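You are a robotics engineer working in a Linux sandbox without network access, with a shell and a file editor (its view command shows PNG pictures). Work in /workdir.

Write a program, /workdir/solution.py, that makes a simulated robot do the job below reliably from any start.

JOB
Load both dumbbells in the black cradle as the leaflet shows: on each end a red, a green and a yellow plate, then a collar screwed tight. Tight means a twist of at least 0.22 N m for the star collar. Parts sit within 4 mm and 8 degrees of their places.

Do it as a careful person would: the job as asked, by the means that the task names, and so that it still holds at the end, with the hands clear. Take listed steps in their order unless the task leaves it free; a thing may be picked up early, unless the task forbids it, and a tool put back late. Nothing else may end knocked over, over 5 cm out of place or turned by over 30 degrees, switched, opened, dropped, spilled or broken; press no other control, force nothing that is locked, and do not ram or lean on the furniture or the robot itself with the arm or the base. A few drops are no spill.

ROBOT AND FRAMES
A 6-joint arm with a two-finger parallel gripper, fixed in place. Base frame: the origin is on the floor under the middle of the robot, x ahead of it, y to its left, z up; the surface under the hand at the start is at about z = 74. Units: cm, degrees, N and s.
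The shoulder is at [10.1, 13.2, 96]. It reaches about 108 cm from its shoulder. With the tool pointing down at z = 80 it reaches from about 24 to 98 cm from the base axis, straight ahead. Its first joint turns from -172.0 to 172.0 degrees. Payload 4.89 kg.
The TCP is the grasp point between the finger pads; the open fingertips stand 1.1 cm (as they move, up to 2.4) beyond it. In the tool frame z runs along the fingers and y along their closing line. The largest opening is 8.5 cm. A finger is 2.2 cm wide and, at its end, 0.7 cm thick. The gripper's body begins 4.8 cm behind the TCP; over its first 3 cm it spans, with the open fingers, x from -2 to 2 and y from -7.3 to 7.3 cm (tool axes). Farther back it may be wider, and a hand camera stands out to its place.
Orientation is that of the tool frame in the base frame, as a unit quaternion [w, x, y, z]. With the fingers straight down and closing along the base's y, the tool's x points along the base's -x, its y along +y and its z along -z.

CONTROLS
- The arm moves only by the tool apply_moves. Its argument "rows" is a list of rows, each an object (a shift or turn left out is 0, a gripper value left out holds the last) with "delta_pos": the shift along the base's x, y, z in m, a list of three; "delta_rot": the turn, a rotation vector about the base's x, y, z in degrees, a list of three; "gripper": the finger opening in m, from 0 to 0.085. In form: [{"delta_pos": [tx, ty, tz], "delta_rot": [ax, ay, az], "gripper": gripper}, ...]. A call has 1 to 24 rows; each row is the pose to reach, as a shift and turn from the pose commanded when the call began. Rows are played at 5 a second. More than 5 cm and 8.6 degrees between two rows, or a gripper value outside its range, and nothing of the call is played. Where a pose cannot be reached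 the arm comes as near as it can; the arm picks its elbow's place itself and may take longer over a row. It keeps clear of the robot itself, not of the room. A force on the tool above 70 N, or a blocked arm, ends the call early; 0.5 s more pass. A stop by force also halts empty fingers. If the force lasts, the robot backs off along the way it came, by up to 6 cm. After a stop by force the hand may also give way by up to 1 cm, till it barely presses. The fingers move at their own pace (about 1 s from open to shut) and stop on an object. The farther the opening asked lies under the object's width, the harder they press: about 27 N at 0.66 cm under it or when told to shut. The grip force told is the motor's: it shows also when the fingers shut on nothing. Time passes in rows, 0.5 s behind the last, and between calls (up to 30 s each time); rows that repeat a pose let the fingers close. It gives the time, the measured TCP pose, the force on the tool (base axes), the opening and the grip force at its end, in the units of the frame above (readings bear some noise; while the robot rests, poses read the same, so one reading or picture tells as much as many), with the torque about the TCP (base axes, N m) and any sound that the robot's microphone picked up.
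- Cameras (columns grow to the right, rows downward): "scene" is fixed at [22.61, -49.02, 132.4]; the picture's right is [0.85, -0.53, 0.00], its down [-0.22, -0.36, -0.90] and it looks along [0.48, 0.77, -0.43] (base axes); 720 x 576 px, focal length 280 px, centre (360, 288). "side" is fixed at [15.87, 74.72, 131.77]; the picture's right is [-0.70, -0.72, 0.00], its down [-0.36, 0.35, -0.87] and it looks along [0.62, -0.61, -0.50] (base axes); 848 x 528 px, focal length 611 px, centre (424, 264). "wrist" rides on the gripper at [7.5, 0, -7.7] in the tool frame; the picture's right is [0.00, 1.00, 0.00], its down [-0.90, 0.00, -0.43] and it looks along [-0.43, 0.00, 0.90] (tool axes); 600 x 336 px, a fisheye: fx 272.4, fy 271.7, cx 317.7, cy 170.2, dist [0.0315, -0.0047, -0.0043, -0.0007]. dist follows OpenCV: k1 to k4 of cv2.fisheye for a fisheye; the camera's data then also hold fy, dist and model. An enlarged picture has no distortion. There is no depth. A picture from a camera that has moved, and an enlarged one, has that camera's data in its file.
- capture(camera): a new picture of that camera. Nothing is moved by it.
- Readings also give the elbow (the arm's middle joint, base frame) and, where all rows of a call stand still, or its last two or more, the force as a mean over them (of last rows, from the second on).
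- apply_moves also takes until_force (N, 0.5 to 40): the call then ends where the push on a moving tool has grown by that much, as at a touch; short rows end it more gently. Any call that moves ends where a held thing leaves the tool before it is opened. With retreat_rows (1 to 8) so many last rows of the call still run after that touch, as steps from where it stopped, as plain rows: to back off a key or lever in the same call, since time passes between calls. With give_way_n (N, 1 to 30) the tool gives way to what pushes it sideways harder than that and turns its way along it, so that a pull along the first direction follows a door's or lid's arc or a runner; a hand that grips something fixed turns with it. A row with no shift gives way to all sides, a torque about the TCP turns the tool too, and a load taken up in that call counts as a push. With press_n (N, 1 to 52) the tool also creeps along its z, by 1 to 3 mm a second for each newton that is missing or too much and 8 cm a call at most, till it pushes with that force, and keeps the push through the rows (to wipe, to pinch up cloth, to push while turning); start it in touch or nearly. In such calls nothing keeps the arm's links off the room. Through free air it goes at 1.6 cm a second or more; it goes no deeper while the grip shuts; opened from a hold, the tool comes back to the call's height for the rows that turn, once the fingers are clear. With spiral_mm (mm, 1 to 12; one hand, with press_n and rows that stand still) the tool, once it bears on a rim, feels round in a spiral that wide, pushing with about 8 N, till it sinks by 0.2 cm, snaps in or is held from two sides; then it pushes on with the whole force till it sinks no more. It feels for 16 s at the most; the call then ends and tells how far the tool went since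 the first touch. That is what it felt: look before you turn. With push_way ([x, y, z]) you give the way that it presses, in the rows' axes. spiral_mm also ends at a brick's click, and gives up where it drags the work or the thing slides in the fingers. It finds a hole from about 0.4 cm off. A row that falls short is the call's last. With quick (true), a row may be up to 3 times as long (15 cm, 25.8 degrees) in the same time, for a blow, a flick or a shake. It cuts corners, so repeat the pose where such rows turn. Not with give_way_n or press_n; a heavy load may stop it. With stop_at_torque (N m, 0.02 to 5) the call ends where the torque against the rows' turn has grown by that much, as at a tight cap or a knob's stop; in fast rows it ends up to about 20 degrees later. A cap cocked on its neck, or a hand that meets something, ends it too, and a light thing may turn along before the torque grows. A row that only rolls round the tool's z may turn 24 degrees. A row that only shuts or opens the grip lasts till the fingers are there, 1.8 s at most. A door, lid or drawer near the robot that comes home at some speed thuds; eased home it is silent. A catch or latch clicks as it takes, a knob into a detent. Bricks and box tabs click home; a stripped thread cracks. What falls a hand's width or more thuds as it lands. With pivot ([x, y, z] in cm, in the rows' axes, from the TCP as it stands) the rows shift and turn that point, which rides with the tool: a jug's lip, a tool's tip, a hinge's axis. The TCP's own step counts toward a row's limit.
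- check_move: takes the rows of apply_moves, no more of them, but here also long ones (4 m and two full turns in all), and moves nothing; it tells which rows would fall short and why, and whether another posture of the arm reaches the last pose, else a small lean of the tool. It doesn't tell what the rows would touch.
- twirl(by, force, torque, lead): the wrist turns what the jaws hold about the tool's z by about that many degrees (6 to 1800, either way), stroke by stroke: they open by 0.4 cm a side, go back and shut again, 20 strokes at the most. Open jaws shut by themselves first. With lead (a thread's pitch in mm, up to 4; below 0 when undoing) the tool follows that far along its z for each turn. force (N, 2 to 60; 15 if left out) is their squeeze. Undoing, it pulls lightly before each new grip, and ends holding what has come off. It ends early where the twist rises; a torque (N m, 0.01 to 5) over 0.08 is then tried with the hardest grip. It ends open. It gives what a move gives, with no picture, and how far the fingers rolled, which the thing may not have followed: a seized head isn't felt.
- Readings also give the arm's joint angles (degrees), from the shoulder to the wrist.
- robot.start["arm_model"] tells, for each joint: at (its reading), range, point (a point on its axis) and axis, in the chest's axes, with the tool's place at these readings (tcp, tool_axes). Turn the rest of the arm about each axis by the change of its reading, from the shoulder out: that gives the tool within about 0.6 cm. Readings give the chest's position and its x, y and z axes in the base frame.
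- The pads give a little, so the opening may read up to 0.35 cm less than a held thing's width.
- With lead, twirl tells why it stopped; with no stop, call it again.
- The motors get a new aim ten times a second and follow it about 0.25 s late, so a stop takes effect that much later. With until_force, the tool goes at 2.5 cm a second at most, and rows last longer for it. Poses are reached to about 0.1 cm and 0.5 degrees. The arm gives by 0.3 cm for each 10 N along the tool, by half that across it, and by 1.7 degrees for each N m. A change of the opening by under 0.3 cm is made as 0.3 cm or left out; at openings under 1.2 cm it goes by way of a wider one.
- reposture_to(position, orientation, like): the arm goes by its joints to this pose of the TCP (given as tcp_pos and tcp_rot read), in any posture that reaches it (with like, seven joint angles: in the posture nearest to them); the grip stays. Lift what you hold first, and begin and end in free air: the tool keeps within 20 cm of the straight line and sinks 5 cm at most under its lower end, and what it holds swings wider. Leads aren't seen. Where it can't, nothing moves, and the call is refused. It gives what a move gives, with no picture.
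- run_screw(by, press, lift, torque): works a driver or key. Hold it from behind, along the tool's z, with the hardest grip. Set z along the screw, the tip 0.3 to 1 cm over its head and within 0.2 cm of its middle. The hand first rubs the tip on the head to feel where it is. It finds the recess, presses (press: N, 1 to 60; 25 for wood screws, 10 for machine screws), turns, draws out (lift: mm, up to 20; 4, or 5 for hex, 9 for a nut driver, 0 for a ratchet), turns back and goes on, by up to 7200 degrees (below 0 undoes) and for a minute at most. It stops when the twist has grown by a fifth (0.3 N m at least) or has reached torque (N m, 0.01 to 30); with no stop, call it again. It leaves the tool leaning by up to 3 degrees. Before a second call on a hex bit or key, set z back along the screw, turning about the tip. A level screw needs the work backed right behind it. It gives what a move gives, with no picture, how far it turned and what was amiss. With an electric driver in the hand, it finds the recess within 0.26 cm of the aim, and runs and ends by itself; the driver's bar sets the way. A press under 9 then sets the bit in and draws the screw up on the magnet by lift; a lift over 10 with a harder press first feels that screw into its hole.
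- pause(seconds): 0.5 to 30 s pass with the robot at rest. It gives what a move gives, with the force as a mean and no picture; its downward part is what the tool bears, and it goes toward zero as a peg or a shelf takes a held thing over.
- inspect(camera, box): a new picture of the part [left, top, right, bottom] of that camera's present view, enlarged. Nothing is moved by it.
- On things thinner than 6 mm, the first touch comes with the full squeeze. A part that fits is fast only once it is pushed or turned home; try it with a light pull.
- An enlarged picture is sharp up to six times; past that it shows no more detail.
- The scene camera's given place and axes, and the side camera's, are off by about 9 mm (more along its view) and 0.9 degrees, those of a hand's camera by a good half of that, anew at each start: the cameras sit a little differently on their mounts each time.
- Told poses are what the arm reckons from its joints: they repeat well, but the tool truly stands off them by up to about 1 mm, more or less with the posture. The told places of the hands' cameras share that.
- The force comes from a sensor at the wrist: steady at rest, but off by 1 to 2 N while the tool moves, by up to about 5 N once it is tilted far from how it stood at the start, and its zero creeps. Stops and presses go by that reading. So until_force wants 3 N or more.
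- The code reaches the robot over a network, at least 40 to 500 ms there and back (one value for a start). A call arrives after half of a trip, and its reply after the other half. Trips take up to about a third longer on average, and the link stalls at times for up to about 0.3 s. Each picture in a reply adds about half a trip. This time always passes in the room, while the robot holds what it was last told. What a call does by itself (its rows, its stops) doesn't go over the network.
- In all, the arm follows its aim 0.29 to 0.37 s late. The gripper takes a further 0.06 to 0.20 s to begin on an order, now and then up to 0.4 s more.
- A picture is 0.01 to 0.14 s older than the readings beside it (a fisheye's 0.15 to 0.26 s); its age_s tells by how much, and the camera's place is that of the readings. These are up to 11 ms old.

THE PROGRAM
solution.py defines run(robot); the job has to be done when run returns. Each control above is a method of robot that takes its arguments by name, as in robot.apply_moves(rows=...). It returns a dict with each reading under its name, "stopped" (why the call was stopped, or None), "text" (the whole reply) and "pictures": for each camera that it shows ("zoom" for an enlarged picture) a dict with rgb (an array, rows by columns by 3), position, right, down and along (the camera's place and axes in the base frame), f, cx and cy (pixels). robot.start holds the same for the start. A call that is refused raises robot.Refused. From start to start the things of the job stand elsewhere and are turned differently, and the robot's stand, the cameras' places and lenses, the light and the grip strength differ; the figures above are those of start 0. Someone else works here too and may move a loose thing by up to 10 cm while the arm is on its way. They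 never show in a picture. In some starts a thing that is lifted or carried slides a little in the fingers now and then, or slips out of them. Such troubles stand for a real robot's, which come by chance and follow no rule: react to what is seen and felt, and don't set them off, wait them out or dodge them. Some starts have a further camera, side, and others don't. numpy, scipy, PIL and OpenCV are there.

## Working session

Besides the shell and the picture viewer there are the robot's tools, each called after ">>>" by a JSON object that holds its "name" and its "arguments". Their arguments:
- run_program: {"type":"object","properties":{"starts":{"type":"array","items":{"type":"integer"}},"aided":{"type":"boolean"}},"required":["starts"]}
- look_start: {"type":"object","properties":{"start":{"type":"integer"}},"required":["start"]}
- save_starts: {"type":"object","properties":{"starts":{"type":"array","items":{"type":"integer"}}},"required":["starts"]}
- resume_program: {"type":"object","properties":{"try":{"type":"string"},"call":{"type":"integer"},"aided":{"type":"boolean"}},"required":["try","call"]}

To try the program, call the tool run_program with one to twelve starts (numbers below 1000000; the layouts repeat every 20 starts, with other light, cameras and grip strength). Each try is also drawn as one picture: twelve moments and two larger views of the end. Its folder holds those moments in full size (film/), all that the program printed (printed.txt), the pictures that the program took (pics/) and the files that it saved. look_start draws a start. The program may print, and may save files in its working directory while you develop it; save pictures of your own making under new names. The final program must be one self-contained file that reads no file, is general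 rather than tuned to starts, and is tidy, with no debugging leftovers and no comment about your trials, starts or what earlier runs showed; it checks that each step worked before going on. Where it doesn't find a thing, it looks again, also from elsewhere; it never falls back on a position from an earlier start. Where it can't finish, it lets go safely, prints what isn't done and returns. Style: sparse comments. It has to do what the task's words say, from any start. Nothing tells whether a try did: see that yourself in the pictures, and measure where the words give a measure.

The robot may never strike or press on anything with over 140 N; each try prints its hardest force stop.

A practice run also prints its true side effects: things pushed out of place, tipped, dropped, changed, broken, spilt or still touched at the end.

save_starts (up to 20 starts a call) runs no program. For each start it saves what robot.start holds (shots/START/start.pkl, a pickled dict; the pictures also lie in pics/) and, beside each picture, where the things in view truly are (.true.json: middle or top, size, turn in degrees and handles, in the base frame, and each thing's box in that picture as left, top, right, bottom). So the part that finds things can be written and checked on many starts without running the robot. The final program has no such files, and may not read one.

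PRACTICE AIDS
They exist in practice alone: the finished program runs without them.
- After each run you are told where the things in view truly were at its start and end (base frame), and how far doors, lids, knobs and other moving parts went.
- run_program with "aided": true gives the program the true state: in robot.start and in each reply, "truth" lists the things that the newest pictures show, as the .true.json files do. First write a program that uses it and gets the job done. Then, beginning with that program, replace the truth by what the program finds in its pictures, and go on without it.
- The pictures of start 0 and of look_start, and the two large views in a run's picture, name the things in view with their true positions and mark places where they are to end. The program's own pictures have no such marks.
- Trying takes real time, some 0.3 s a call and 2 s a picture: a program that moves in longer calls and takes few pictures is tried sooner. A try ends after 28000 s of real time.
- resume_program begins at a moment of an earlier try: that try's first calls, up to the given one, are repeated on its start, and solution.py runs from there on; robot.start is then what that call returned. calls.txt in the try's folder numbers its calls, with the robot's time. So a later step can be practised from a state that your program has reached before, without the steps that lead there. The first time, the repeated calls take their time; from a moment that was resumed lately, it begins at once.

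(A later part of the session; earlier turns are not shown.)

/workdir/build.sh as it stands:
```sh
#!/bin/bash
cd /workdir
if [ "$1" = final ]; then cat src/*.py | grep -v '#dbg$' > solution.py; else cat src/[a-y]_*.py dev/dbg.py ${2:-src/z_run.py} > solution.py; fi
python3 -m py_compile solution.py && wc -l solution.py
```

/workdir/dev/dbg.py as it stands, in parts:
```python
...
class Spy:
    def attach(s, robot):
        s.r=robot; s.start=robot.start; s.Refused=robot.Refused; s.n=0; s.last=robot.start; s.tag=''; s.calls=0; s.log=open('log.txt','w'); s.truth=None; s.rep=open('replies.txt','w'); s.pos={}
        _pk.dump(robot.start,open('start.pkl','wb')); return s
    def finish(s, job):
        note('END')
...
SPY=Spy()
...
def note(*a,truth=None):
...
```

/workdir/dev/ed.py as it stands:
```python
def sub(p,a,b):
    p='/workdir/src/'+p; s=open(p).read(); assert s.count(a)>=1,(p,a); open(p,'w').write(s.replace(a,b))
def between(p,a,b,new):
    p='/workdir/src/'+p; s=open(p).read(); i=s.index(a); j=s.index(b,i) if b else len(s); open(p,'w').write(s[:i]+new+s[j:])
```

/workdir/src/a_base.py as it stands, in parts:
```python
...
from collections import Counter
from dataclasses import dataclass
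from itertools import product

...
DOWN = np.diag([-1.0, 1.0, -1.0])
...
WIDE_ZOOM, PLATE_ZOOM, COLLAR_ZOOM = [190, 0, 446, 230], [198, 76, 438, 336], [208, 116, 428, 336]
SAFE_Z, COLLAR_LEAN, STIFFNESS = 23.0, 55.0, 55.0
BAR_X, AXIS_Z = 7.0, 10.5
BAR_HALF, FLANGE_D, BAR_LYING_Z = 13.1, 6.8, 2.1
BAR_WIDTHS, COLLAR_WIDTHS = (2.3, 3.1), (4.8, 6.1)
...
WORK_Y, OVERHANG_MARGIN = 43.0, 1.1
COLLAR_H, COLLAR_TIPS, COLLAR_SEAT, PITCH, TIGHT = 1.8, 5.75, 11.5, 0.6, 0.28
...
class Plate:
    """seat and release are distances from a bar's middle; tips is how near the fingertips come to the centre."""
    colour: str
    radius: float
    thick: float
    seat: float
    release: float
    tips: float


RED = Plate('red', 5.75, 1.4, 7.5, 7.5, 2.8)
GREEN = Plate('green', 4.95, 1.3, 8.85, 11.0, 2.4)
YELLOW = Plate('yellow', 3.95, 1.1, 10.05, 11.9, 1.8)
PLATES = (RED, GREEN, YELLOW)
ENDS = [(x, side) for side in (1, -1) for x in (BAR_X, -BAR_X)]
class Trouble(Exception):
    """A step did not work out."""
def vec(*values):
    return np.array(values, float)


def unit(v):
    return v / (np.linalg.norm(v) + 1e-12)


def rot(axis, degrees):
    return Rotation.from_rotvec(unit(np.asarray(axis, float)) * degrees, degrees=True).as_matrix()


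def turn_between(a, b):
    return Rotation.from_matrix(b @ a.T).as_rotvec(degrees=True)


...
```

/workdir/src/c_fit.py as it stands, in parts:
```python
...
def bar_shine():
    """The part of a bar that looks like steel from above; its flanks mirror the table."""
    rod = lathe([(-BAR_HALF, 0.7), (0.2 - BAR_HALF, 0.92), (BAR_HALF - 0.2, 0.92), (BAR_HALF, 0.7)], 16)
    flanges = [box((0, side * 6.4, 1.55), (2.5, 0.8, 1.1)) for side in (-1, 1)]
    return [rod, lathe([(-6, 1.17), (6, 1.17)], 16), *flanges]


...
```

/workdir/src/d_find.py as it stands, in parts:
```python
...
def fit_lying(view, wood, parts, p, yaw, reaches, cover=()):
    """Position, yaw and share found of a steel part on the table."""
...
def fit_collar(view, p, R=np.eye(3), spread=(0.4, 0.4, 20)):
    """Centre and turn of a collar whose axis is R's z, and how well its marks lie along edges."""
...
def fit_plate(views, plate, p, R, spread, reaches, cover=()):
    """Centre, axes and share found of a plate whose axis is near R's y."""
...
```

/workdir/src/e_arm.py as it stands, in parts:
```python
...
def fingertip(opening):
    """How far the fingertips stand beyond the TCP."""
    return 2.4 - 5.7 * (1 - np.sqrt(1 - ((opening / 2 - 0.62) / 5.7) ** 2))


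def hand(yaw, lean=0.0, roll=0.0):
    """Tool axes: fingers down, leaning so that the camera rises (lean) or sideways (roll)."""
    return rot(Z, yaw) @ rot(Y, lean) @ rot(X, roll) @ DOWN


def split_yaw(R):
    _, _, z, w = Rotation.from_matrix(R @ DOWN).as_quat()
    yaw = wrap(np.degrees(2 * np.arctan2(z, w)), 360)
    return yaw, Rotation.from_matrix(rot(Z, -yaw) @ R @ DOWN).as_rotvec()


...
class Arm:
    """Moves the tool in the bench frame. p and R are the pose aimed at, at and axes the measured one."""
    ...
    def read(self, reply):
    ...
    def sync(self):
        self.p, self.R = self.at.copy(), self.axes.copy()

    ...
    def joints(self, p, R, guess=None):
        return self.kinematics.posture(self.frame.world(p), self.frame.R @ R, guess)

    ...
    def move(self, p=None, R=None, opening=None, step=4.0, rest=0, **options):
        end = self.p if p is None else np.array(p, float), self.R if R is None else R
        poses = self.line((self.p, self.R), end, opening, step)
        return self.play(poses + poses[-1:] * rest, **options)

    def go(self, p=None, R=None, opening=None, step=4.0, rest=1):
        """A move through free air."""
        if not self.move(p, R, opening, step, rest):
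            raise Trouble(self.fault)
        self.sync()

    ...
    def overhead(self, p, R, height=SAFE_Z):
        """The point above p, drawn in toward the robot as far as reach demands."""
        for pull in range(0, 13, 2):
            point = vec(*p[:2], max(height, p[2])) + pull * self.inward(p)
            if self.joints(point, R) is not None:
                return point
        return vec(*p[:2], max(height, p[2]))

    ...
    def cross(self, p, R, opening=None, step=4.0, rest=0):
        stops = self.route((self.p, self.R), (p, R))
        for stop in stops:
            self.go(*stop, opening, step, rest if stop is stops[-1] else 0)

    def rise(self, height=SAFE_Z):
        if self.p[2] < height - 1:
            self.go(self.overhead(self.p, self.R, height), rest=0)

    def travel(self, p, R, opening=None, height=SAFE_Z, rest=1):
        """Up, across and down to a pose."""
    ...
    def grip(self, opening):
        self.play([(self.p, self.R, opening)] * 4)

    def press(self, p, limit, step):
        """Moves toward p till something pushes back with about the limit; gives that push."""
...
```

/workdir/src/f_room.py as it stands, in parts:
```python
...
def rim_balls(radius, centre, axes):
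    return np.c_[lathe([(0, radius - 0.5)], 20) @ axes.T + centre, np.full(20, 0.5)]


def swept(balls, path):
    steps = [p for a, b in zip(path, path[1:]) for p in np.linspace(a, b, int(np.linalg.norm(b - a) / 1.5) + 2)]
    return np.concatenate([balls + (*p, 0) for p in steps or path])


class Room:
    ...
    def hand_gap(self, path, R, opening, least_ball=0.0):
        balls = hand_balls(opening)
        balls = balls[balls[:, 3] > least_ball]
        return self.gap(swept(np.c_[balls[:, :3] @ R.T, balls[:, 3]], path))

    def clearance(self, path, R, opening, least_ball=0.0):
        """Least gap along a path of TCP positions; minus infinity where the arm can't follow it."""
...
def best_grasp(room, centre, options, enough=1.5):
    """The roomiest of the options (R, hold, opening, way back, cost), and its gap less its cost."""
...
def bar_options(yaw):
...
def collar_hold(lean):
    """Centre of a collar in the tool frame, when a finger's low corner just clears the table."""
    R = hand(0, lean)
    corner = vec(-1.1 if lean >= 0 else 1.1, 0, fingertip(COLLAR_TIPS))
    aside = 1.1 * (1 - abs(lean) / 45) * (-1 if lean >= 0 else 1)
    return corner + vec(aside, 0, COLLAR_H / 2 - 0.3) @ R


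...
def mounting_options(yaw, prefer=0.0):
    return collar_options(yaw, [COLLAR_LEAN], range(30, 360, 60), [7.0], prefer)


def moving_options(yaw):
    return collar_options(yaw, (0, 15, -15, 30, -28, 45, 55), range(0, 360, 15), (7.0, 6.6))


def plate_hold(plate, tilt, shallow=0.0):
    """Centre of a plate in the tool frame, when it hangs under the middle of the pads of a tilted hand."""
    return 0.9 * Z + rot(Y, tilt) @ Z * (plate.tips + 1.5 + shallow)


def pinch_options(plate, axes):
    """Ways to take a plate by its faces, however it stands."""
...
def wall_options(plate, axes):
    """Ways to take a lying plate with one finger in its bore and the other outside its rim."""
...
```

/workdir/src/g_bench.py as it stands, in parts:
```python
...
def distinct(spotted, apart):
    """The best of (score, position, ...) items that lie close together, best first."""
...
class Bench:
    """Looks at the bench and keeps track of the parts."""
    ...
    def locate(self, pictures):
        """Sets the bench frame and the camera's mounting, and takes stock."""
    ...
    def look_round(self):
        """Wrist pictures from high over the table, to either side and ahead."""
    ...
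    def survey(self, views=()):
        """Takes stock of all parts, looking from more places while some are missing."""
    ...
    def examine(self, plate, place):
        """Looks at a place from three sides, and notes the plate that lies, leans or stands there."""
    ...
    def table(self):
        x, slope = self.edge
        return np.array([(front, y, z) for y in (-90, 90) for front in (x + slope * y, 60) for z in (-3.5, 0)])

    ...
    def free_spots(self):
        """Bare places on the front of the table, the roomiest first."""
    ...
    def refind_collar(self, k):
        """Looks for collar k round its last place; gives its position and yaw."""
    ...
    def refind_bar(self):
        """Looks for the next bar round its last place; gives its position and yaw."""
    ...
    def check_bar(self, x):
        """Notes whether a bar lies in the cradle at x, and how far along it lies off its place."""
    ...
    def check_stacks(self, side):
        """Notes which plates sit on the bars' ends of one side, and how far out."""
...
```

```bash
cd /workdir; cat > src/h_job.py <<'E'
# ---------------------------------------------------------------- screwing

def collar_hand(side, turn):
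    """Tool axes for a collar on a bar's end: leaning outward, and turned about the bar toward the robot."""
    return rot(Y, -turn) @ hand(-90 * side, COLLAR_LEAN - 90)


def arc(a, b):
    return np.linspace(a, b, int(abs(b - a) / 7.6) + 2)[1:]


class Spanner:
    """Works a collar with strokes of the hand about the bar; out is its distance from the bar's middle."""

    def __init__(self, arm, room, end):
        self.arm, self.side, self.out = arm, end[1], BAR_HALF
        self.axis, self.hold, runs = vec(end[0], 0, AXIS_Z), collar_hold(COLLAR_LEAN), [[]]
        for turn in np.arange(-30, 81, 2.5):
            path = [self.pose(turn, out)[0] for out in (COLLAR_SEAT - 0.3, 15)]
            if room.clearance(path, collar_hand(self.side, turn), 7.0, 0.6) > 0.2:
                runs[-1].append(turn)
            else:
                runs.append([])
        turns = max(runs, key=len)
        if len(turns) < 10:
            raise Trouble('the end of a bar is out of reach')
        low = max(turns[0], min(-10, turns[-1] - 75))
        high = min(turns[-1], low + 75)
        self.first, self.last = (low, high)[::self.side]
        self.above = self.pose(np.clip(25, low, high), BAR_HALF + 3)[:2]

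    def pose(self, turn, out, opening=None, sink=0.0):
        R = collar_hand(self.side, turn)
        return self.axis + (0, self.side * out, -sink) - R @ self.hold, R, opening

    def play(self, poses):
        if not self.arm.play(poses + poses[-1:] * 2):
            raise Trouble(self.arm.fault)

    def twist(self):
        """Torque on the tool against tightening."""
        arm = self.arm
        return self.side * (arm.torque + np.cross((arm.at - self.axis) / 100, arm.force))[1]

    def stroke(self, begin, push):
        poses = [self.pose(t, self.out - PITCH * abs(t - begin) / 360 - push, 0) for t in arc(begin, self.last)]
        self.out -= PITCH * abs(self.last - begin) / 360
        return poses

    def start(self):
        """Turns a collar that stands on the bar's tip onto the thread; tells whether it then resists a pull."""
        arm = self.arm
        centre = arm.p + arm.R @ self.hold
        self.axis, self.out = centre * (1, 0, 1), self.side * centre[1]
        self.play(self.stroke(self.first, 0.05))
        self.play([self.pose(self.last, self.out + 0.1)])
        slack = arm.force
        self.play([self.pose(self.last, self.out + 0.45)])
        pull = self.side * (slack - arm.force)[1]
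        note('started', self.out, self.axis, self.first, self.last, slack, arm.force, pull, truth=(arm, 'collar'))  #dbg
        if pull < 3:
            self.play([self.pose(t, self.out + 1.2) for t in (self.last, *arc(self.last, self.first))])
            return False
        self.out += 0.1
        self.play([self.pose(self.last, self.out)])
        return True

    def tighten(self, seat):
        """Runs the collar home from the end of a stroke, and turns on till the twist stays above the mark."""
        arm, stiff = self.arm, 0
        arm.grip(7.0)
        self.hold = collar_hold(COLLAR_LEAN)
        begin, full = self.last - self.side * 30, self.last - self.side * min(abs(self.last - self.first), 60)
        while self.out > seat and stiff < 2:
            back = [self.pose(t, self.out, 7.0) for t in (*arc(self.last, begin), begin)]
            self.play(back + [self.pose(begin, self.out, 0)] * 2 + self.stroke(begin, 0.12))
            twist, width, begin = self.twist(), arm.opening, full
            arm.grip(7.0)
            stiff = stiff + 1 if twist - self.twist() > TIGHT else 0
            note('stroke', self.out, twist - self.twist(), width, truth=(arm, 'collar'))  #dbg
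            if width < COLLAR_WIDTHS[0]:
                raise Trouble('the collar is not on the bar')
        if not any(self.wrench(full, max(self.out, seat)) for _ in range(10)):
            raise Trouble('the collar does not come tight')

    def wrench(self, begin, out):
        """One slow stroke; tells whether the twist, less what the open hand reads there, stayed above the mark."""
        turns, idle, twists = arc(begin, self.last), [], []
        for turn in turns[::-1]:
            self.play([self.pose(turn, out, 7.0)])
            idle.insert(0, self.twist())
        self.play([self.pose(begin, out, 7.0)] * 2 + [self.pose(begin, out, 0)])
        for turn, zero in zip(turns, idle):
            self.play([self.pose(turn, out - 0.1, 0, 0.15)])
            twists.append(self.twist() - zero)
            tight = len(twists) > 2 and min(twists[-3:]) > TIGHT
            if tight:
                break
        note('wrench', out, np.array(twists), self.arm.opening, truth=(self.arm, 'collar'))  #dbg
        self.arm.grip(7.0)
        return tight


# ---------------------------------------------------------------- the job

SEARCH = [(0, 0)] + [(0.2, angle) for angle in range(0, 360, 60)] + [(0.4, angle) for angle in range(15, 360, 30)]


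class Job:
    def __init__(self, robot):
        self.arm = Arm(robot)
        self.bench = Bench(self.arm)
        self.taken, self.trouble = None, None
        self.unsettled, self.tight, self.centred = set(), set(), set()

    # ------------------------------------------------------------ handling

    def take(self, p, R, widths):
        """Goes round a part, shuts the fingers on it and remembers the place."""
        arm = self.arm
        arm.go(R=R)
        push = arm.press(p, 9, 0.5)
        if np.linalg.norm(arm.p - p) > 0.3:
            raise Trouble('something is in the way of the fingers')
        self.close(widths)
        note('take', push, arm.opening, arm.force)  #dbg

    def close(self, widths):
        arm = self.arm
        opening = arm.opening
        arm.grip(0)
        self.taken = arm.p, arm.R, widths, opening
        self.check_hold()

    def check_hold(self):
        low, high = self.taken[2]
        if not low < self.arm.opening < high:
            raise Trouble('the part is not in the fingers')

    def release(self, opening):
        self.taken = None
        self.arm.grip(opening)

    def set_down(self, p, R, opening):
        arm = self.arm
        arm.travel(p + 2.5 * Z, R)
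        push = arm.press(p - 0.3 * Z, 5, 0.2)
        note('set down', p, push, arm.at - p)  #dbg
        self.check_hold()
        self.release(opening)

    def let_go(self):
        """Sets a part that is still held back where it was taken, opens the fingers and rises clear."""
        arm = self.arm
        arm.sync()
        with suppress(Trouble):
            if self.taken:
                self.check_hold()
                p, R, _, opening = self.taken
                self.set_down(p, R, opening)
        self.release(min(arm.opening + 0.8, 8.5))
        arm.move(arm.p - 3 * arm.R[:, 2], step=2)
        with suppress(Trouble):
            arm.rise()

    def feel_in(self, way, depth, enough, holds=lambda: True):
        """Presses a bore and a pin together, trying round about while they meet face to face."""
        arm, start, R = self.arm, self.arm.p, self.arm.R
        for radius, angle in SEARCH:
            arm.go(start + radius * rot(way, angle) @ unit(np.cross(way, X)), R)
            push = arm.press(arm.p + depth * way, 5.5, 0.12)
            gone = (arm.at - start) @ way
            note('feel_in', radius, angle, push, gone, enough, arm.force)  #dbg
            if gone > enough and holds():
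                return
            arm.go(arm.p + way * ((start - arm.p) @ way + 0.2))
        arm.go(start - way)
        raise Trouble('the bore was not found by feel')

    def touch(self, end, limit, force):
        """Pushes along a bar's end with a fingertip on either side of it; gives how far out they stopped."""
        arm, (x, side) = self.arm, end
        for tilt in range(12, 45, 8):
            R = rot(Y, -tilt) @ hand(-90 * side, -30)
            origin = vec(x, 0, AXIS_Z) + rot(Y, -tilt) @ (0.4 * Z) - R @ (-1.1, 0, 2.3)
            start = origin + side * (15.2 if end in self.bench.collared else 14.3) * Y
            if arm.joints(vec(*start[:2], 21), R) is not None:
                break
        arm.travel(start, R, 3.2, 21)
        push = arm.press(origin + side * limit * Y, force, 0.3)
        note('touched', end, limit, push, side * (arm.at - origin)[1], arm.force)  #dbg
        return side * (arm.at - origin)[1]

    def back_off(self, side):
        self.arm.go(self.arm.p + side * 2 * Y, step=2)

    def drag_out(self, centre, axes, radius, thick):
        """Draws a part that lies where it can't be gripped toward the open, with a fingertip in its bore."""
        arm, room, best = self.arm, self.bench.room(centre), (-np.inf, None)
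        rim, bore = rim_balls(radius, centre + 0.2 * Z, axes), centre + (thick / 2 - 0.6) * Z
        ends = [rot(Z, angle) @ X * length for angle in range(0, 360, 15) for length in (4, 7, 10)]
        ends = [(room.gap(rim_balls(radius, centre + shift + 4 * Z, axes)), shift) for shift in ends
                if centre[0] + shift[0] > self.bench.edge[0] + radius and room.gap(swept(rim, [0.3 * shift, shift])) > 0]
        for _, shift in distinct(ends, 2)[:4]:
            for yaw, lean in product(range(-165, 166, 15), (25, 40, 55, -25)):
                R = hand(yaw, lean)
                p = bore - R @ (-1.1 * np.sign(lean), 0, fingertip(0))
                path = [arm.overhead(p - 9 * R[:, 2], R), p - 9 * R[:, 2], p, p + shift, p + shift - 9 * R[:, 2]]
                if room.hand_gap(path[1:], R, 0) > max(best[0], 0.1):
                    best = max(best, (min(room.clearance(path, R, 0), 1), (path, R)), key=lambda plan: plan[0])
            if best[0] > 0.1:
                break
        else:
            raise Trouble('a part lies where the hand has no room')
        (_, near, p, there, away), R = best[1]
        note('drag', centre, there - p, split_yaw(R), best[0])  #dbg
        arm.travel(near, R, 0)
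        arm.go(p + 1.5 * Z)
        arm.press(p, 5, 0.2)
        arm.press(arm.p + there - p, 25, 0.5)
        arm.go(arm.p + 1.5 * Z)
        arm.go(away)
        self.bench.survey()

    # ------------------------------------------------------------ bars

    def lay_bar(self, x):
        arm, bench = self.arm, self.bench
        if not bench.lying_bars:
            raise Trouble('a bar was not found')
        p, yaw = bench.refind_bar()
        grasp, _ = best_grasp(bench.room(p), p, bar_options(yaw))
        if grasp is None:
            raise Trouble('there is no room to take a bar')
        note('grasp', grasp.p, split_yaw(grasp.R), grasp.opening, _)  #dbg
        arm.travel(grasp.near, grasp.R, grasp.opening, rest=0)
        arm.go(grasp.p + 4 * Z, step=2, rest=2)
        now, _, found = fit_lying(arm.view(), bench.wood, bar_shine(), p, yaw, (6, 4, 3, 2))
        note('bar again', now, _, found, truth=(arm, 'bar'))  #dbg
        if found < 0.3 or np.linalg.norm(now - p) > 0.8:
            raise Trouble('a bar has been moved')
        self.take(grasp.p + now - p, grasp.R, BAR_WIDTHS)
        bench.lying_bars.pop(0)
        R = hand(90 * np.sign(split_yaw(grasp.R)[0]))
        arm.go(arm.p + 14 * Z, step=2)
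        arm.cross(vec(x, 0, AXIS_Z + 5) - R @ grasp.hold, R, step=3)
        self.lower_bar(x, grasp.hold)

    def lower_bar(self, x, hold):
        arm = self.arm
        seat = vec(x, 0, AXIS_Z) - arm.R @ hold
        arm.go(seat + 2.2 * Z)
        push = arm.press(seat - 0.8 * Z, 5, 0.2)
        note('lowered', push, arm.at - seat, arm.force, arm.torque, truth=(arm, 'bar'))  #dbg
        self.check_hold()
        self.release(5.5)
        arm.go(arm.p + 7 * Z)
        self.bench.check_bar(x)
        if x not in self.bench.cradled:
            raise Trouble('a bar does not lie in the cradle')

    def shift_bar(self, x):
        """Lifts a bar whose flange rides on the cradle, and lays it in again."""
        arm, R, hold = self.arm, hand(90), vec(0, 0, 0.7)
        p = vec(x, self.bench.cradled.pop(x), AXIS_Z + 0.4) - R @ hold
        arm.travel(p + 5 * Z, R, 5.5)
        self.take(p, R, BAR_WIDTHS)
        arm.go(arm.p + 2 * Z)
        self.lower_bar(x, hold)

    # ------------------------------------------------------------ plates

    def plan_tilt(self, plate, end, centre=None, hold=None):
        """The least tilt of the hand that serves the bar, and the rack too if a centre in it is given."""
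        room, (x, side), best = self.bench.room(centre), end, (-np.inf, None)
        path = [vec(x, side * 15.2, 13 + plate.radius), vec(x, side * 15.2, AXIS_Z)]
        if centre is not None:
            path = [centre, vec(*centre[:2], 13 + plate.radius), *path]
        for tilt in range(12, 43, 5):
            R = hand(0, -tilt)
            offset = R @ (plate_hold(plate, tilt) if hold is None else hold)
            along = [path[-1] - offset, vec(x, side * plate.release, AXIS_Z) - offset]
            gap = min(room.clearance([p - offset for p in path], R, 3.0),
                      room.clearance(along, R, plate.thick + 0.7, 1.5), 0.5)
            if gap > best[0] + 0.05:
                best = gap, tilt
        note('plate plan', centre, best)  #dbg
        if best[1] is None:
            raise Trouble(f'a {plate.colour} plate is out of reach')
        return best[1]

    def fetch_racked(self, plate, end):
        """Lifts a plate out of a rack; gives its centre in the tool frame."""
        arm, bench = self.arm, self.bench
        choices = [(np.sign(p[1]) != end[1], abs(p[1]), k) for k, (kind, p) in enumerate(bench.racked) if kind == plate]
        if not choices:
            raise Trouble(f'a {plate.colour} plate was not found')
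        k = min(choices)[-1]
        centre = bench.racked[k][1]
        bench.doubted = [centre]
        tilt = self.plan_tilt(plate, end, centre)
        R, hold = hand(0, -tilt), plate_hold(plate, tilt)
        arm.travel(vec(*centre[:2], 9.5 + plate.radius) - R @ hold, R, 3.0, 20, rest=2)
        now, axes, found = fit_plate([arm.view()], plate, centre, np.eye(3), [0.7, 0.7, 0.05, 3, 2], (9, 6, 4, 3, 2))
        note('racked', centre, now, turn_between(np.eye(3), axes), found)  #dbg
        if found < 0.4 or axes[1, 1] < 0.98:
            raise Trouble(f'a {plate.colour} plate does not stand in its slot')
        arm.go(now + (plate.radius - plate.tips + 1.5) * Z - R @ hold)
        self.take(now - R @ hold, R, plate.widths)
        bench.doubted = []
        bench.racked.pop(k)
        arm.go(vec(*now[:2], 13 + plate.radius) - R @ hold, step=2)
        return hold

    def plan_pinch(self, plate, centre, axes):
        room = self.bench.room(centre, more=[self.bench.table()])
        return best_grasp(room, centre, pinch_options(plate, axes), 0.8)[0]

    def approach_plate(self, plate, centre, axes, grasp, short):
        """Goes to a little short of a grasp and looks again; gives by how much the plate is off."""
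        arm = self.arm
        arm.travel(grasp.near, grasp.R, grasp.opening, rest=0)
        arm.go(grasp.p + short * unit(grasp.near - grasp.p), step=2, rest=2)
        now, now_axes, found = fit_plate([arm.view()], plate, centre, axes, [0.15, 0.15, 0.15, 1, 1], (8, 6, 4, 3, 2))
        note('plate again', centre, now, now_axes[:, 1], found, truth=(arm, 'plate'))  #dbg
        if found < 0.25 or np.linalg.norm(now - centre) > 1:
            raise Trouble(f'a {plate.colour} plate has been moved')
        return now - centre

    def fetch_stray(self, k, end, grasp):
        """Lifts a plate that stands in no slot by its faces; gives its centre in the tool frame."""
        arm, bench = self.arm, self.bench
        plate, centre, axes = bench.strays[k]
        free_above = bench.room(centre).gap(swept(rim_balls(plate.radius, centre, axes), [2 * Z, 12 * Z])) > -0.3
        note('pinch', grasp.p, split_yaw(grasp.R), grasp.hold, free_above)  #dbg
        shift = self.approach_plate(plate, centre, axes, grasp, plate.radius - plate.tips + 1.5)
        arm.go(arm.p + shift)
        self.take(grasp.p + shift, grasp.R, plate.widths)
        bench.strays.pop(k)
        arm.go(arm.p + 4 * Z if free_above else grasp.near + Z, step=1)
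        R = hand(0, -self.plan_tilt(plate, end, hold=grasp.hold))
        arm.rise(28)
        arm.cross(arm.overhead(arm.p, R, 28), R, step=3)
        return grasp.hold

    def lay_on_edge(self, k):
        """Carries a lying plate by its wall to the table's edge, where its faces can be gripped."""
        arm, bench = self.arm, self.bench
        plate, centre, axes = bench.strays[k]
        room, flat, (edge, slope) = bench.room(centre), rot(X, 90), bench.edge
        grasp, _ = best_grasp(room, centre, wall_options(plate, axes), 0.8)
        if grasp is None:
            return self.drag_out(centre, axes, plate.radius, plate.thick)
        there = None
        for y in sorted(range(-40, 41, 2), key=lambda y: abs(y + 28)):
            spot = vec(edge + slope * y + OVERHANG_MARGIN, y, plate.thick / 2)
            if room.gap(rim_balls(plate.radius, spot, flat)) > 0.6 and self.plan_pinch(plate, spot, flat):
                options = [(R, grasp.hold, *rest) for R, _, *rest in wall_options(plate, flat)]
                there, _ = best_grasp(room, spot, options, 0.8)
                if there:
                    break
        if there is None:
            raise Trouble('there is no room on the edge of the table')
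        note('wall', grasp.p, split_yaw(grasp.R), grasp.hold, spot, split_yaw(there.R))  #dbg
        shift, way = self.approach_plate(plate, centre, axes, grasp, 4), unit(grasp.p - grasp.near)
        arm.go(grasp.p + shift - (plate.thick + 0.3) * way, step=2)
        self.feel_in(way, plate.thick + 0.3, plate.thick)
        self.close((plate.radius - 1.4, plate.radius - 0.3))
        note('wall grip', arm.opening, arm.force)  #dbg
        bench.strays.pop(k)
        arm.go(arm.p - 5 * way, step=1)
        self.set_down(there.p, there.R, grasp.opening)
        arm.go(arm.p + 4 * Z, step=1)
        bench.examine(plate, spot)

    def plate_in_hand(self, plate, hold):
        """Where the held plate's centre is; it may have swung round the pads."""
        arm, view, best = self.arm, self.arm.view(PLATE_ZOOM), (0.4, self.arm.at + self.arm.axes @ hold)
        for swing in (0, 25, -25, 50, -50):
            guess = arm.at + arm.axes @ (0.9 * Z + rot(Y, swing) @ (hold - 0.9 * Z))
            centre, _, found = fit_plate([view], plate, guess, arm.axes, [1, 0.2, 1, 1, 1], (30, 20, 12, 8, 5, 3, 2))
            note('plate in hand', (centre - arm.at) @ arm.axes, hold, turn_between(arm.axes, _), found, arm.force, truth=(arm, 'plate'))  #dbg
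            best = max(best, (found, centre), key=lambda fit: fit[0])
            if found > 0.75:
                break
        self.check_hold()
        return best[1]

    def load_plate(self, plate, end):
        arm, bench, (x, side) = self.arm, self.bench, end
        strays = [k for k, stray in enumerate(bench.strays) if stray[0] == plate]
        if strays:
            grasp = self.plan_pinch(*bench.strays[strays[0]])
            if grasp is None:
                return self.lay_on_edge(strays[0])
            hold = self.fetch_stray(strays[0], end, grasp)
        else:
            hold = self.fetch_racked(plate, end)
        start = BAR_HALF + 0.8 + plate.thick / 2
        goal, R = vec(x, side * start, AXIS_Z), arm.R
        ready = goal + side * 0.6 * Y - R @ hold
        if arm.p[1] * side < 0 and not strays:
            arm.go(arm.p + 4.5 * Z)
        arm.go(vec(*ready[:2], ready[2] + plate.radius + 7 if strays else arm.p[2]), step=3, rest=0)
        arm.go(ready, step=3, rest=2)
        arm.go(arm.p + goal - self.plate_in_hand(plate, hold))
        y = arm.p[1]
        self.feel_in(-side * Y, 1.9, 1.45)
        self.taken = None
        self.unsettled.add(side)
        depth = start - plate.release + (0.6 if plate is RED else 0)
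        push = arm.press(vec(arm.p[0], y - side * depth, arm.p[2]), 11, 0.3)
        bench.loaded[end][plate] = start - side * (y - arm.at[1])
        note('home', push, bench.loaded[end][plate], arm.force, truth=(arm, 'plate'))  #dbg
        if push > 3:
            arm.move(arm.p + side * push / 70 * Y)
        self.release(plate.thick + 0.7)
        arm.go(arm.p + (plate.radius - plate.tips + 2.5) * Z, step=2)

    def settle(self, plate, side):
        """Looks at the newest plates of one side, and pushes home those that stand off."""
        self.bench.check_stacks(side)
        loose = [x for x in (-BAR_X, BAR_X) if self.bench.loaded[x, side].get(plate, 0) > plate.seat + 0.5]
        for x in loose:
            self.touch((x, side), plate.seat + plate.thick / 2 - 0.8, 11)
            self.back_off(side)
        if any(plate not in self.bench.loaded[x, side] for x in (BAR_X, -BAR_X)):
            raise Trouble(f'a {plate.colour} plate is not on its bar')
        if not loose:
            self.unsettled.discard(side)

    # ------------------------------------------------------------ collars

    def fetch_collar(self, k, yaw, grasp):
        arm, bench = self.arm, self.bench
        p = bench.lying_collars[k]
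        note('grasp', grasp.p, split_yaw(grasp.R), grasp.near - grasp.p, grasp.opening)  #dbg
        arm.travel(grasp.near, grasp.R, grasp.opening, rest=0)
        arm.go(grasp.p + 3.5 * unit(grasp.near - grasp.p), step=2, rest=2)
        now, turn, found = fit_collar(arm.view(), p, rot(Z, yaw), (0.3, 0.3, 6))
        note('collar again', p, now, turn, found, truth=(arm, 'collar'))  #dbg
        if found < 0.3 or np.linalg.norm(now - p) > 0.8 or abs(turn) > 10:
            raise Trouble('a collar has been moved')
        self.take(grasp.p + now - p, grasp.R, COLLAR_WIDTHS)
        bench.lying_collars.pop(k)
        arm.go(grasp.near, step=2)

    def fit_to_mount(self, p):
        """Whether a collar at p can be taken for mounting once the plates are on, however it is turned."""
        room = self.bench.room(p, finished=True)
        return all(best_grasp(room, p, mounting_options(yaw), 1)[1] > 0.6 for yaw in (0, 20, 40))

    def bring_out_collar(self, k):
        """Moves a collar to an open spot."""
        arm, bench = self.arm, self.bench
        p, yaw = bench.refind_collar(k)
        room = bench.room(p)
        grasp, _ = best_grasp(room, p, moving_options(yaw))
        if grasp is None:
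            return self.drag_out(p, rot(X, 90), COLLAR_TIPS / 2, COLLAR_H)
        heading = split_yaw(grasp.R)[0]
        options = [(rot(Z, yaw - heading) @ grasp.R, grasp.hold, 7.0, Z, abs(yaw - heading) / 600)
                   for yaw in range(-150, 151, 30)]
        for spot in filter(self.fit_to_mount, bench.free_spots()[:12]):
            there, _ = best_grasp(room, spot, options)
            if there:
                self.fetch_collar(k, yaw, grasp)
                self.set_down(there.p, there.R, 7.0)
                bench.lying_collars.append(spot)
                return arm.go(there.near)
        raise Trouble('there is no open spot for a collar')

    def collar_in_hand(self, hold):
        """The held collar's centre in the tool frame; only a clear slide along the pads changes it."""
        arm, up = self.arm, Z @ hand(0, COLLAR_LEAN)
        slide = np.cross(up, Y)
        centre, _, found = fit_collar(arm.view(COLLAR_ZOOM), arm.at + arm.axes @ hold,
                                      arm.axes @ np.array([Y, slide, up]).T, (0.1, 0.5, 6))
        off = ((centre - arm.at) @ arm.axes - hold) @ slide
        note('collar in hand', off, found, hold, truth=(arm, 'collar'))  #dbg
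        self.check_hold()
        return hold + off * slide * (found > 0.4 and abs(off) > 0.25)

    def mount_collar(self, end):
        arm, bench, side = self.arm, self.bench, end[1]
        spanner = Spanner(arm, bench.room(finished=True), end)
        if not bench.lying_collars:
            raise Trouble('a collar was not found')
        shift = self.stack_top(end) - (COLLAR_SEAT - COLLAR_H / 2)
        k = int(np.argmax([side * p[1] for p in bench.lying_collars]))
        p, yaw = bench.refind_collar(k)
        grasp, _ = best_grasp(bench.room(p), p, mounting_options(yaw, -90 * side))
        if grasp is None:
            return self.bring_out_collar(k)
        self.fetch_collar(k, yaw, grasp)
        ready = BAR_HALF + min(shift, 0.3) + 0.6 + COLLAR_H / 2
        arm.travel(*spanner.above)
        arm.go(*spanner.pose(spanner.first, ready)[:2], rest=2)
        spanner.hold = self.collar_in_hand(grasp.hold)
        arm.go(*spanner.pose(spanner.first, ready)[:2])
        self.feel_in(-side * Y, 2.0, 0.8, spanner.start)
        self.taken = None
        bench.collared.append(end)
        self.screw_home(end, spanner, COLLAR_SEAT + shift)

    def resume_collar(self, end):
        """Goes on with a collar that is on its thread already."""
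        spanner = Spanner(self.arm, self.bench.room(finished=True), end)
        seat = self.stack_top(end) + COLLAR_H / 2
        spanner.out = seat + self.collar_gap(end, seat)
        self.arm.travel(*spanner.above, 7.0)
        self.arm.go(*spanner.pose(spanner.last, spanner.out + 2)[:2])
        self.arm.go(*spanner.pose(spanner.last, spanner.out)[:2], step=1)
        self.screw_home(end, spanner, seat)

    def screw_home(self, end, spanner, seat):
        spanner.tighten(seat)
        self.arm.go(self.arm.p + end[1] * 2.5 * Y, step=1)
        self.arm.go(*spanner.above, step=2)
        if self.collar_gap(end, self.stack_top(end) + COLLAR_H / 2) > 0.4:
            raise Trouble('a collar stands off its plates')
        self.tight.add(end)

    def stack_top(self, end):
        """How far out the outer face of an end's last plate is seen."""
        self.bench.check_stacks(end[1])
        if YELLOW not in self.bench.loaded[end]:
            raise Trouble('a plate is not on its bar')
        return self.bench.loaded[end][YELLOW] + YELLOW.thick / 2

    def collar_gap(self, end, seat):
        """How far a collar stands off its seat, by a light touch."""
        gap = self.touch(end, seat - 0.3, 4) - COLLAR_H / 2 - seat
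        self.back_off(end[1])
        note('collar gap', gap)  #dbg
        if gap < -0.8:
            self.bench.collared.remove(end)
            raise Trouble('a collar is not on its bar')
        return gap

    def centre_dumbbell(self, x):
        """Checks that a dumbbell's plates are drawn together, and nudges it to the middle of its play."""
        tops = {side: self.stack_top((x, side)) - (COLLAR_SEAT - COLLAR_H / 2) for side in (1, -1)}
        note('centre', x, tops[1], tops[-1])  #dbg
        if sum(tops.values()) > 0.6:
            self.tight -= {(x, 1), (x, -1)}
            raise Trouble('the plates of a dumbbell are not drawn together')
        side = max(tops, key=tops.get)
        offset = (tops[side] - tops[-side]) / 2
        if offset > 0.15:
            self.touch((x, side), COLLAR_SEAT, 4)
            goal = side * self.arm.at[1] - offset + 0.05
            for _ in range(10):
                if side * self.arm.at[1] > goal:
                    self.arm.move(self.arm.p - side * 0.08 * Y, rest=2)
                    note('nudge', side * self.arm.at[1] - goal, self.arm.force)  #dbg
            self.back_off(side)
        self.centred.add(x)

    # ------------------------------------------------------------ all of it

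    def next_step(self):
        """The first thing that the leaflet asks for and that is not done yet, as (step, arguments...)."""
        bench = self.bench
        for x in (BAR_X, -BAR_X):
            if x not in bench.cradled:
                return self.lay_bar, x
            if abs(bench.cradled[x]) > 0.42:
                return self.shift_bar, x
        for plate, side in product(PLATES, (1, -1)):
            ends = [(BAR_X, side), (-BAR_X, side)]
            for end in ends:
                if plate not in bench.loaded[end]:
                    return self.load_plate, plate, end
            if side in self.unsettled and all(list(bench.loaded[end])[-1] == plate for end in ends):
                return self.settle, plate, side
        for end in ENDS:
            if end not in self.tight:
                return self.resume_collar if end in bench.collared else self.mount_collar, end
        for x in (BAR_X, -BAR_X):
            if x not in self.centred:
                return self.centre_dumbbell, x
        return None

    def attempt(self, step, *arguments):
        """Runs a step; after any trouble in it, frees the hand and takes stock anew."""
        try:
            note('STEP', step.__name__, arguments)  #dbg
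            step(*arguments)
        except Trouble as trouble:
            note('TROUBLE', trouble)  #dbg
            self.trouble = str(trouble)
            self.let_go()
            self.bench.survey()

    def work(self, pictures):
        bench = self.bench
        try:
            bench.locate(pictures)
        except Trouble:
            bench.locate(bench.look_round() + pictures)
        for turn in range(7):
            cramped = [k for k, p in enumerate(bench.lying_collars) if not self.fit_to_mount(p)]
            if cramped:
                self.attempt(self.bring_out_collar, cramped[turn % len(cramped)])
        tries = Counter()
        while step := self.next_step():
            tries[step] += 1
            if tries[step] > 9:
                raise Trouble(self.trouble or 'a step makes no headway')
            self.attempt(*step)
        self.arm.travel(vec(-18, 0, 30), DOWN, 8.5)

    def undone(self):
        bench = self.bench
        plates = sum(len(PLATES) - len(stack) for stack in bench.loaded.values())
        return (f'{2 - len(bench.cradled)} bar(s) to lay in, {plates} plate(s) to load, '
                f'{len(ENDS) - len(self.tight)} collar(s) to tighten')


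E
cat > src/z_run.py <<'E'
def run(robot):
    robot = SPY.attach(robot)  #dbg
    job = Job(robot)
    try:
        job.work(list(robot.start['pictures'].values()))
    except Trouble as trouble:
        job.let_go()
        print(f'Not done: {job.undone()}; {trouble}.')
    else:
        print('Both dumbbells are loaded and their collars are tight.')
    SPY.finish(job)  #dbg
E
cat > /tmp/e.py <<'E'
exec(open('/workdir/dev/ed.py').read())
sub('a_base.py','from dataclasses import dataclass\n','from contextlib import suppress\nfrom dataclasses import dataclass\n')
sub('a_base.py','''    tips: float

''','''    tips: float

    @property
    def widths(self):
        return self.thick - 0.4, self.thick + 0.3

''')
E
python3 /tmp/e.py; ./build.sh
```

```text
1889 solution.py
```

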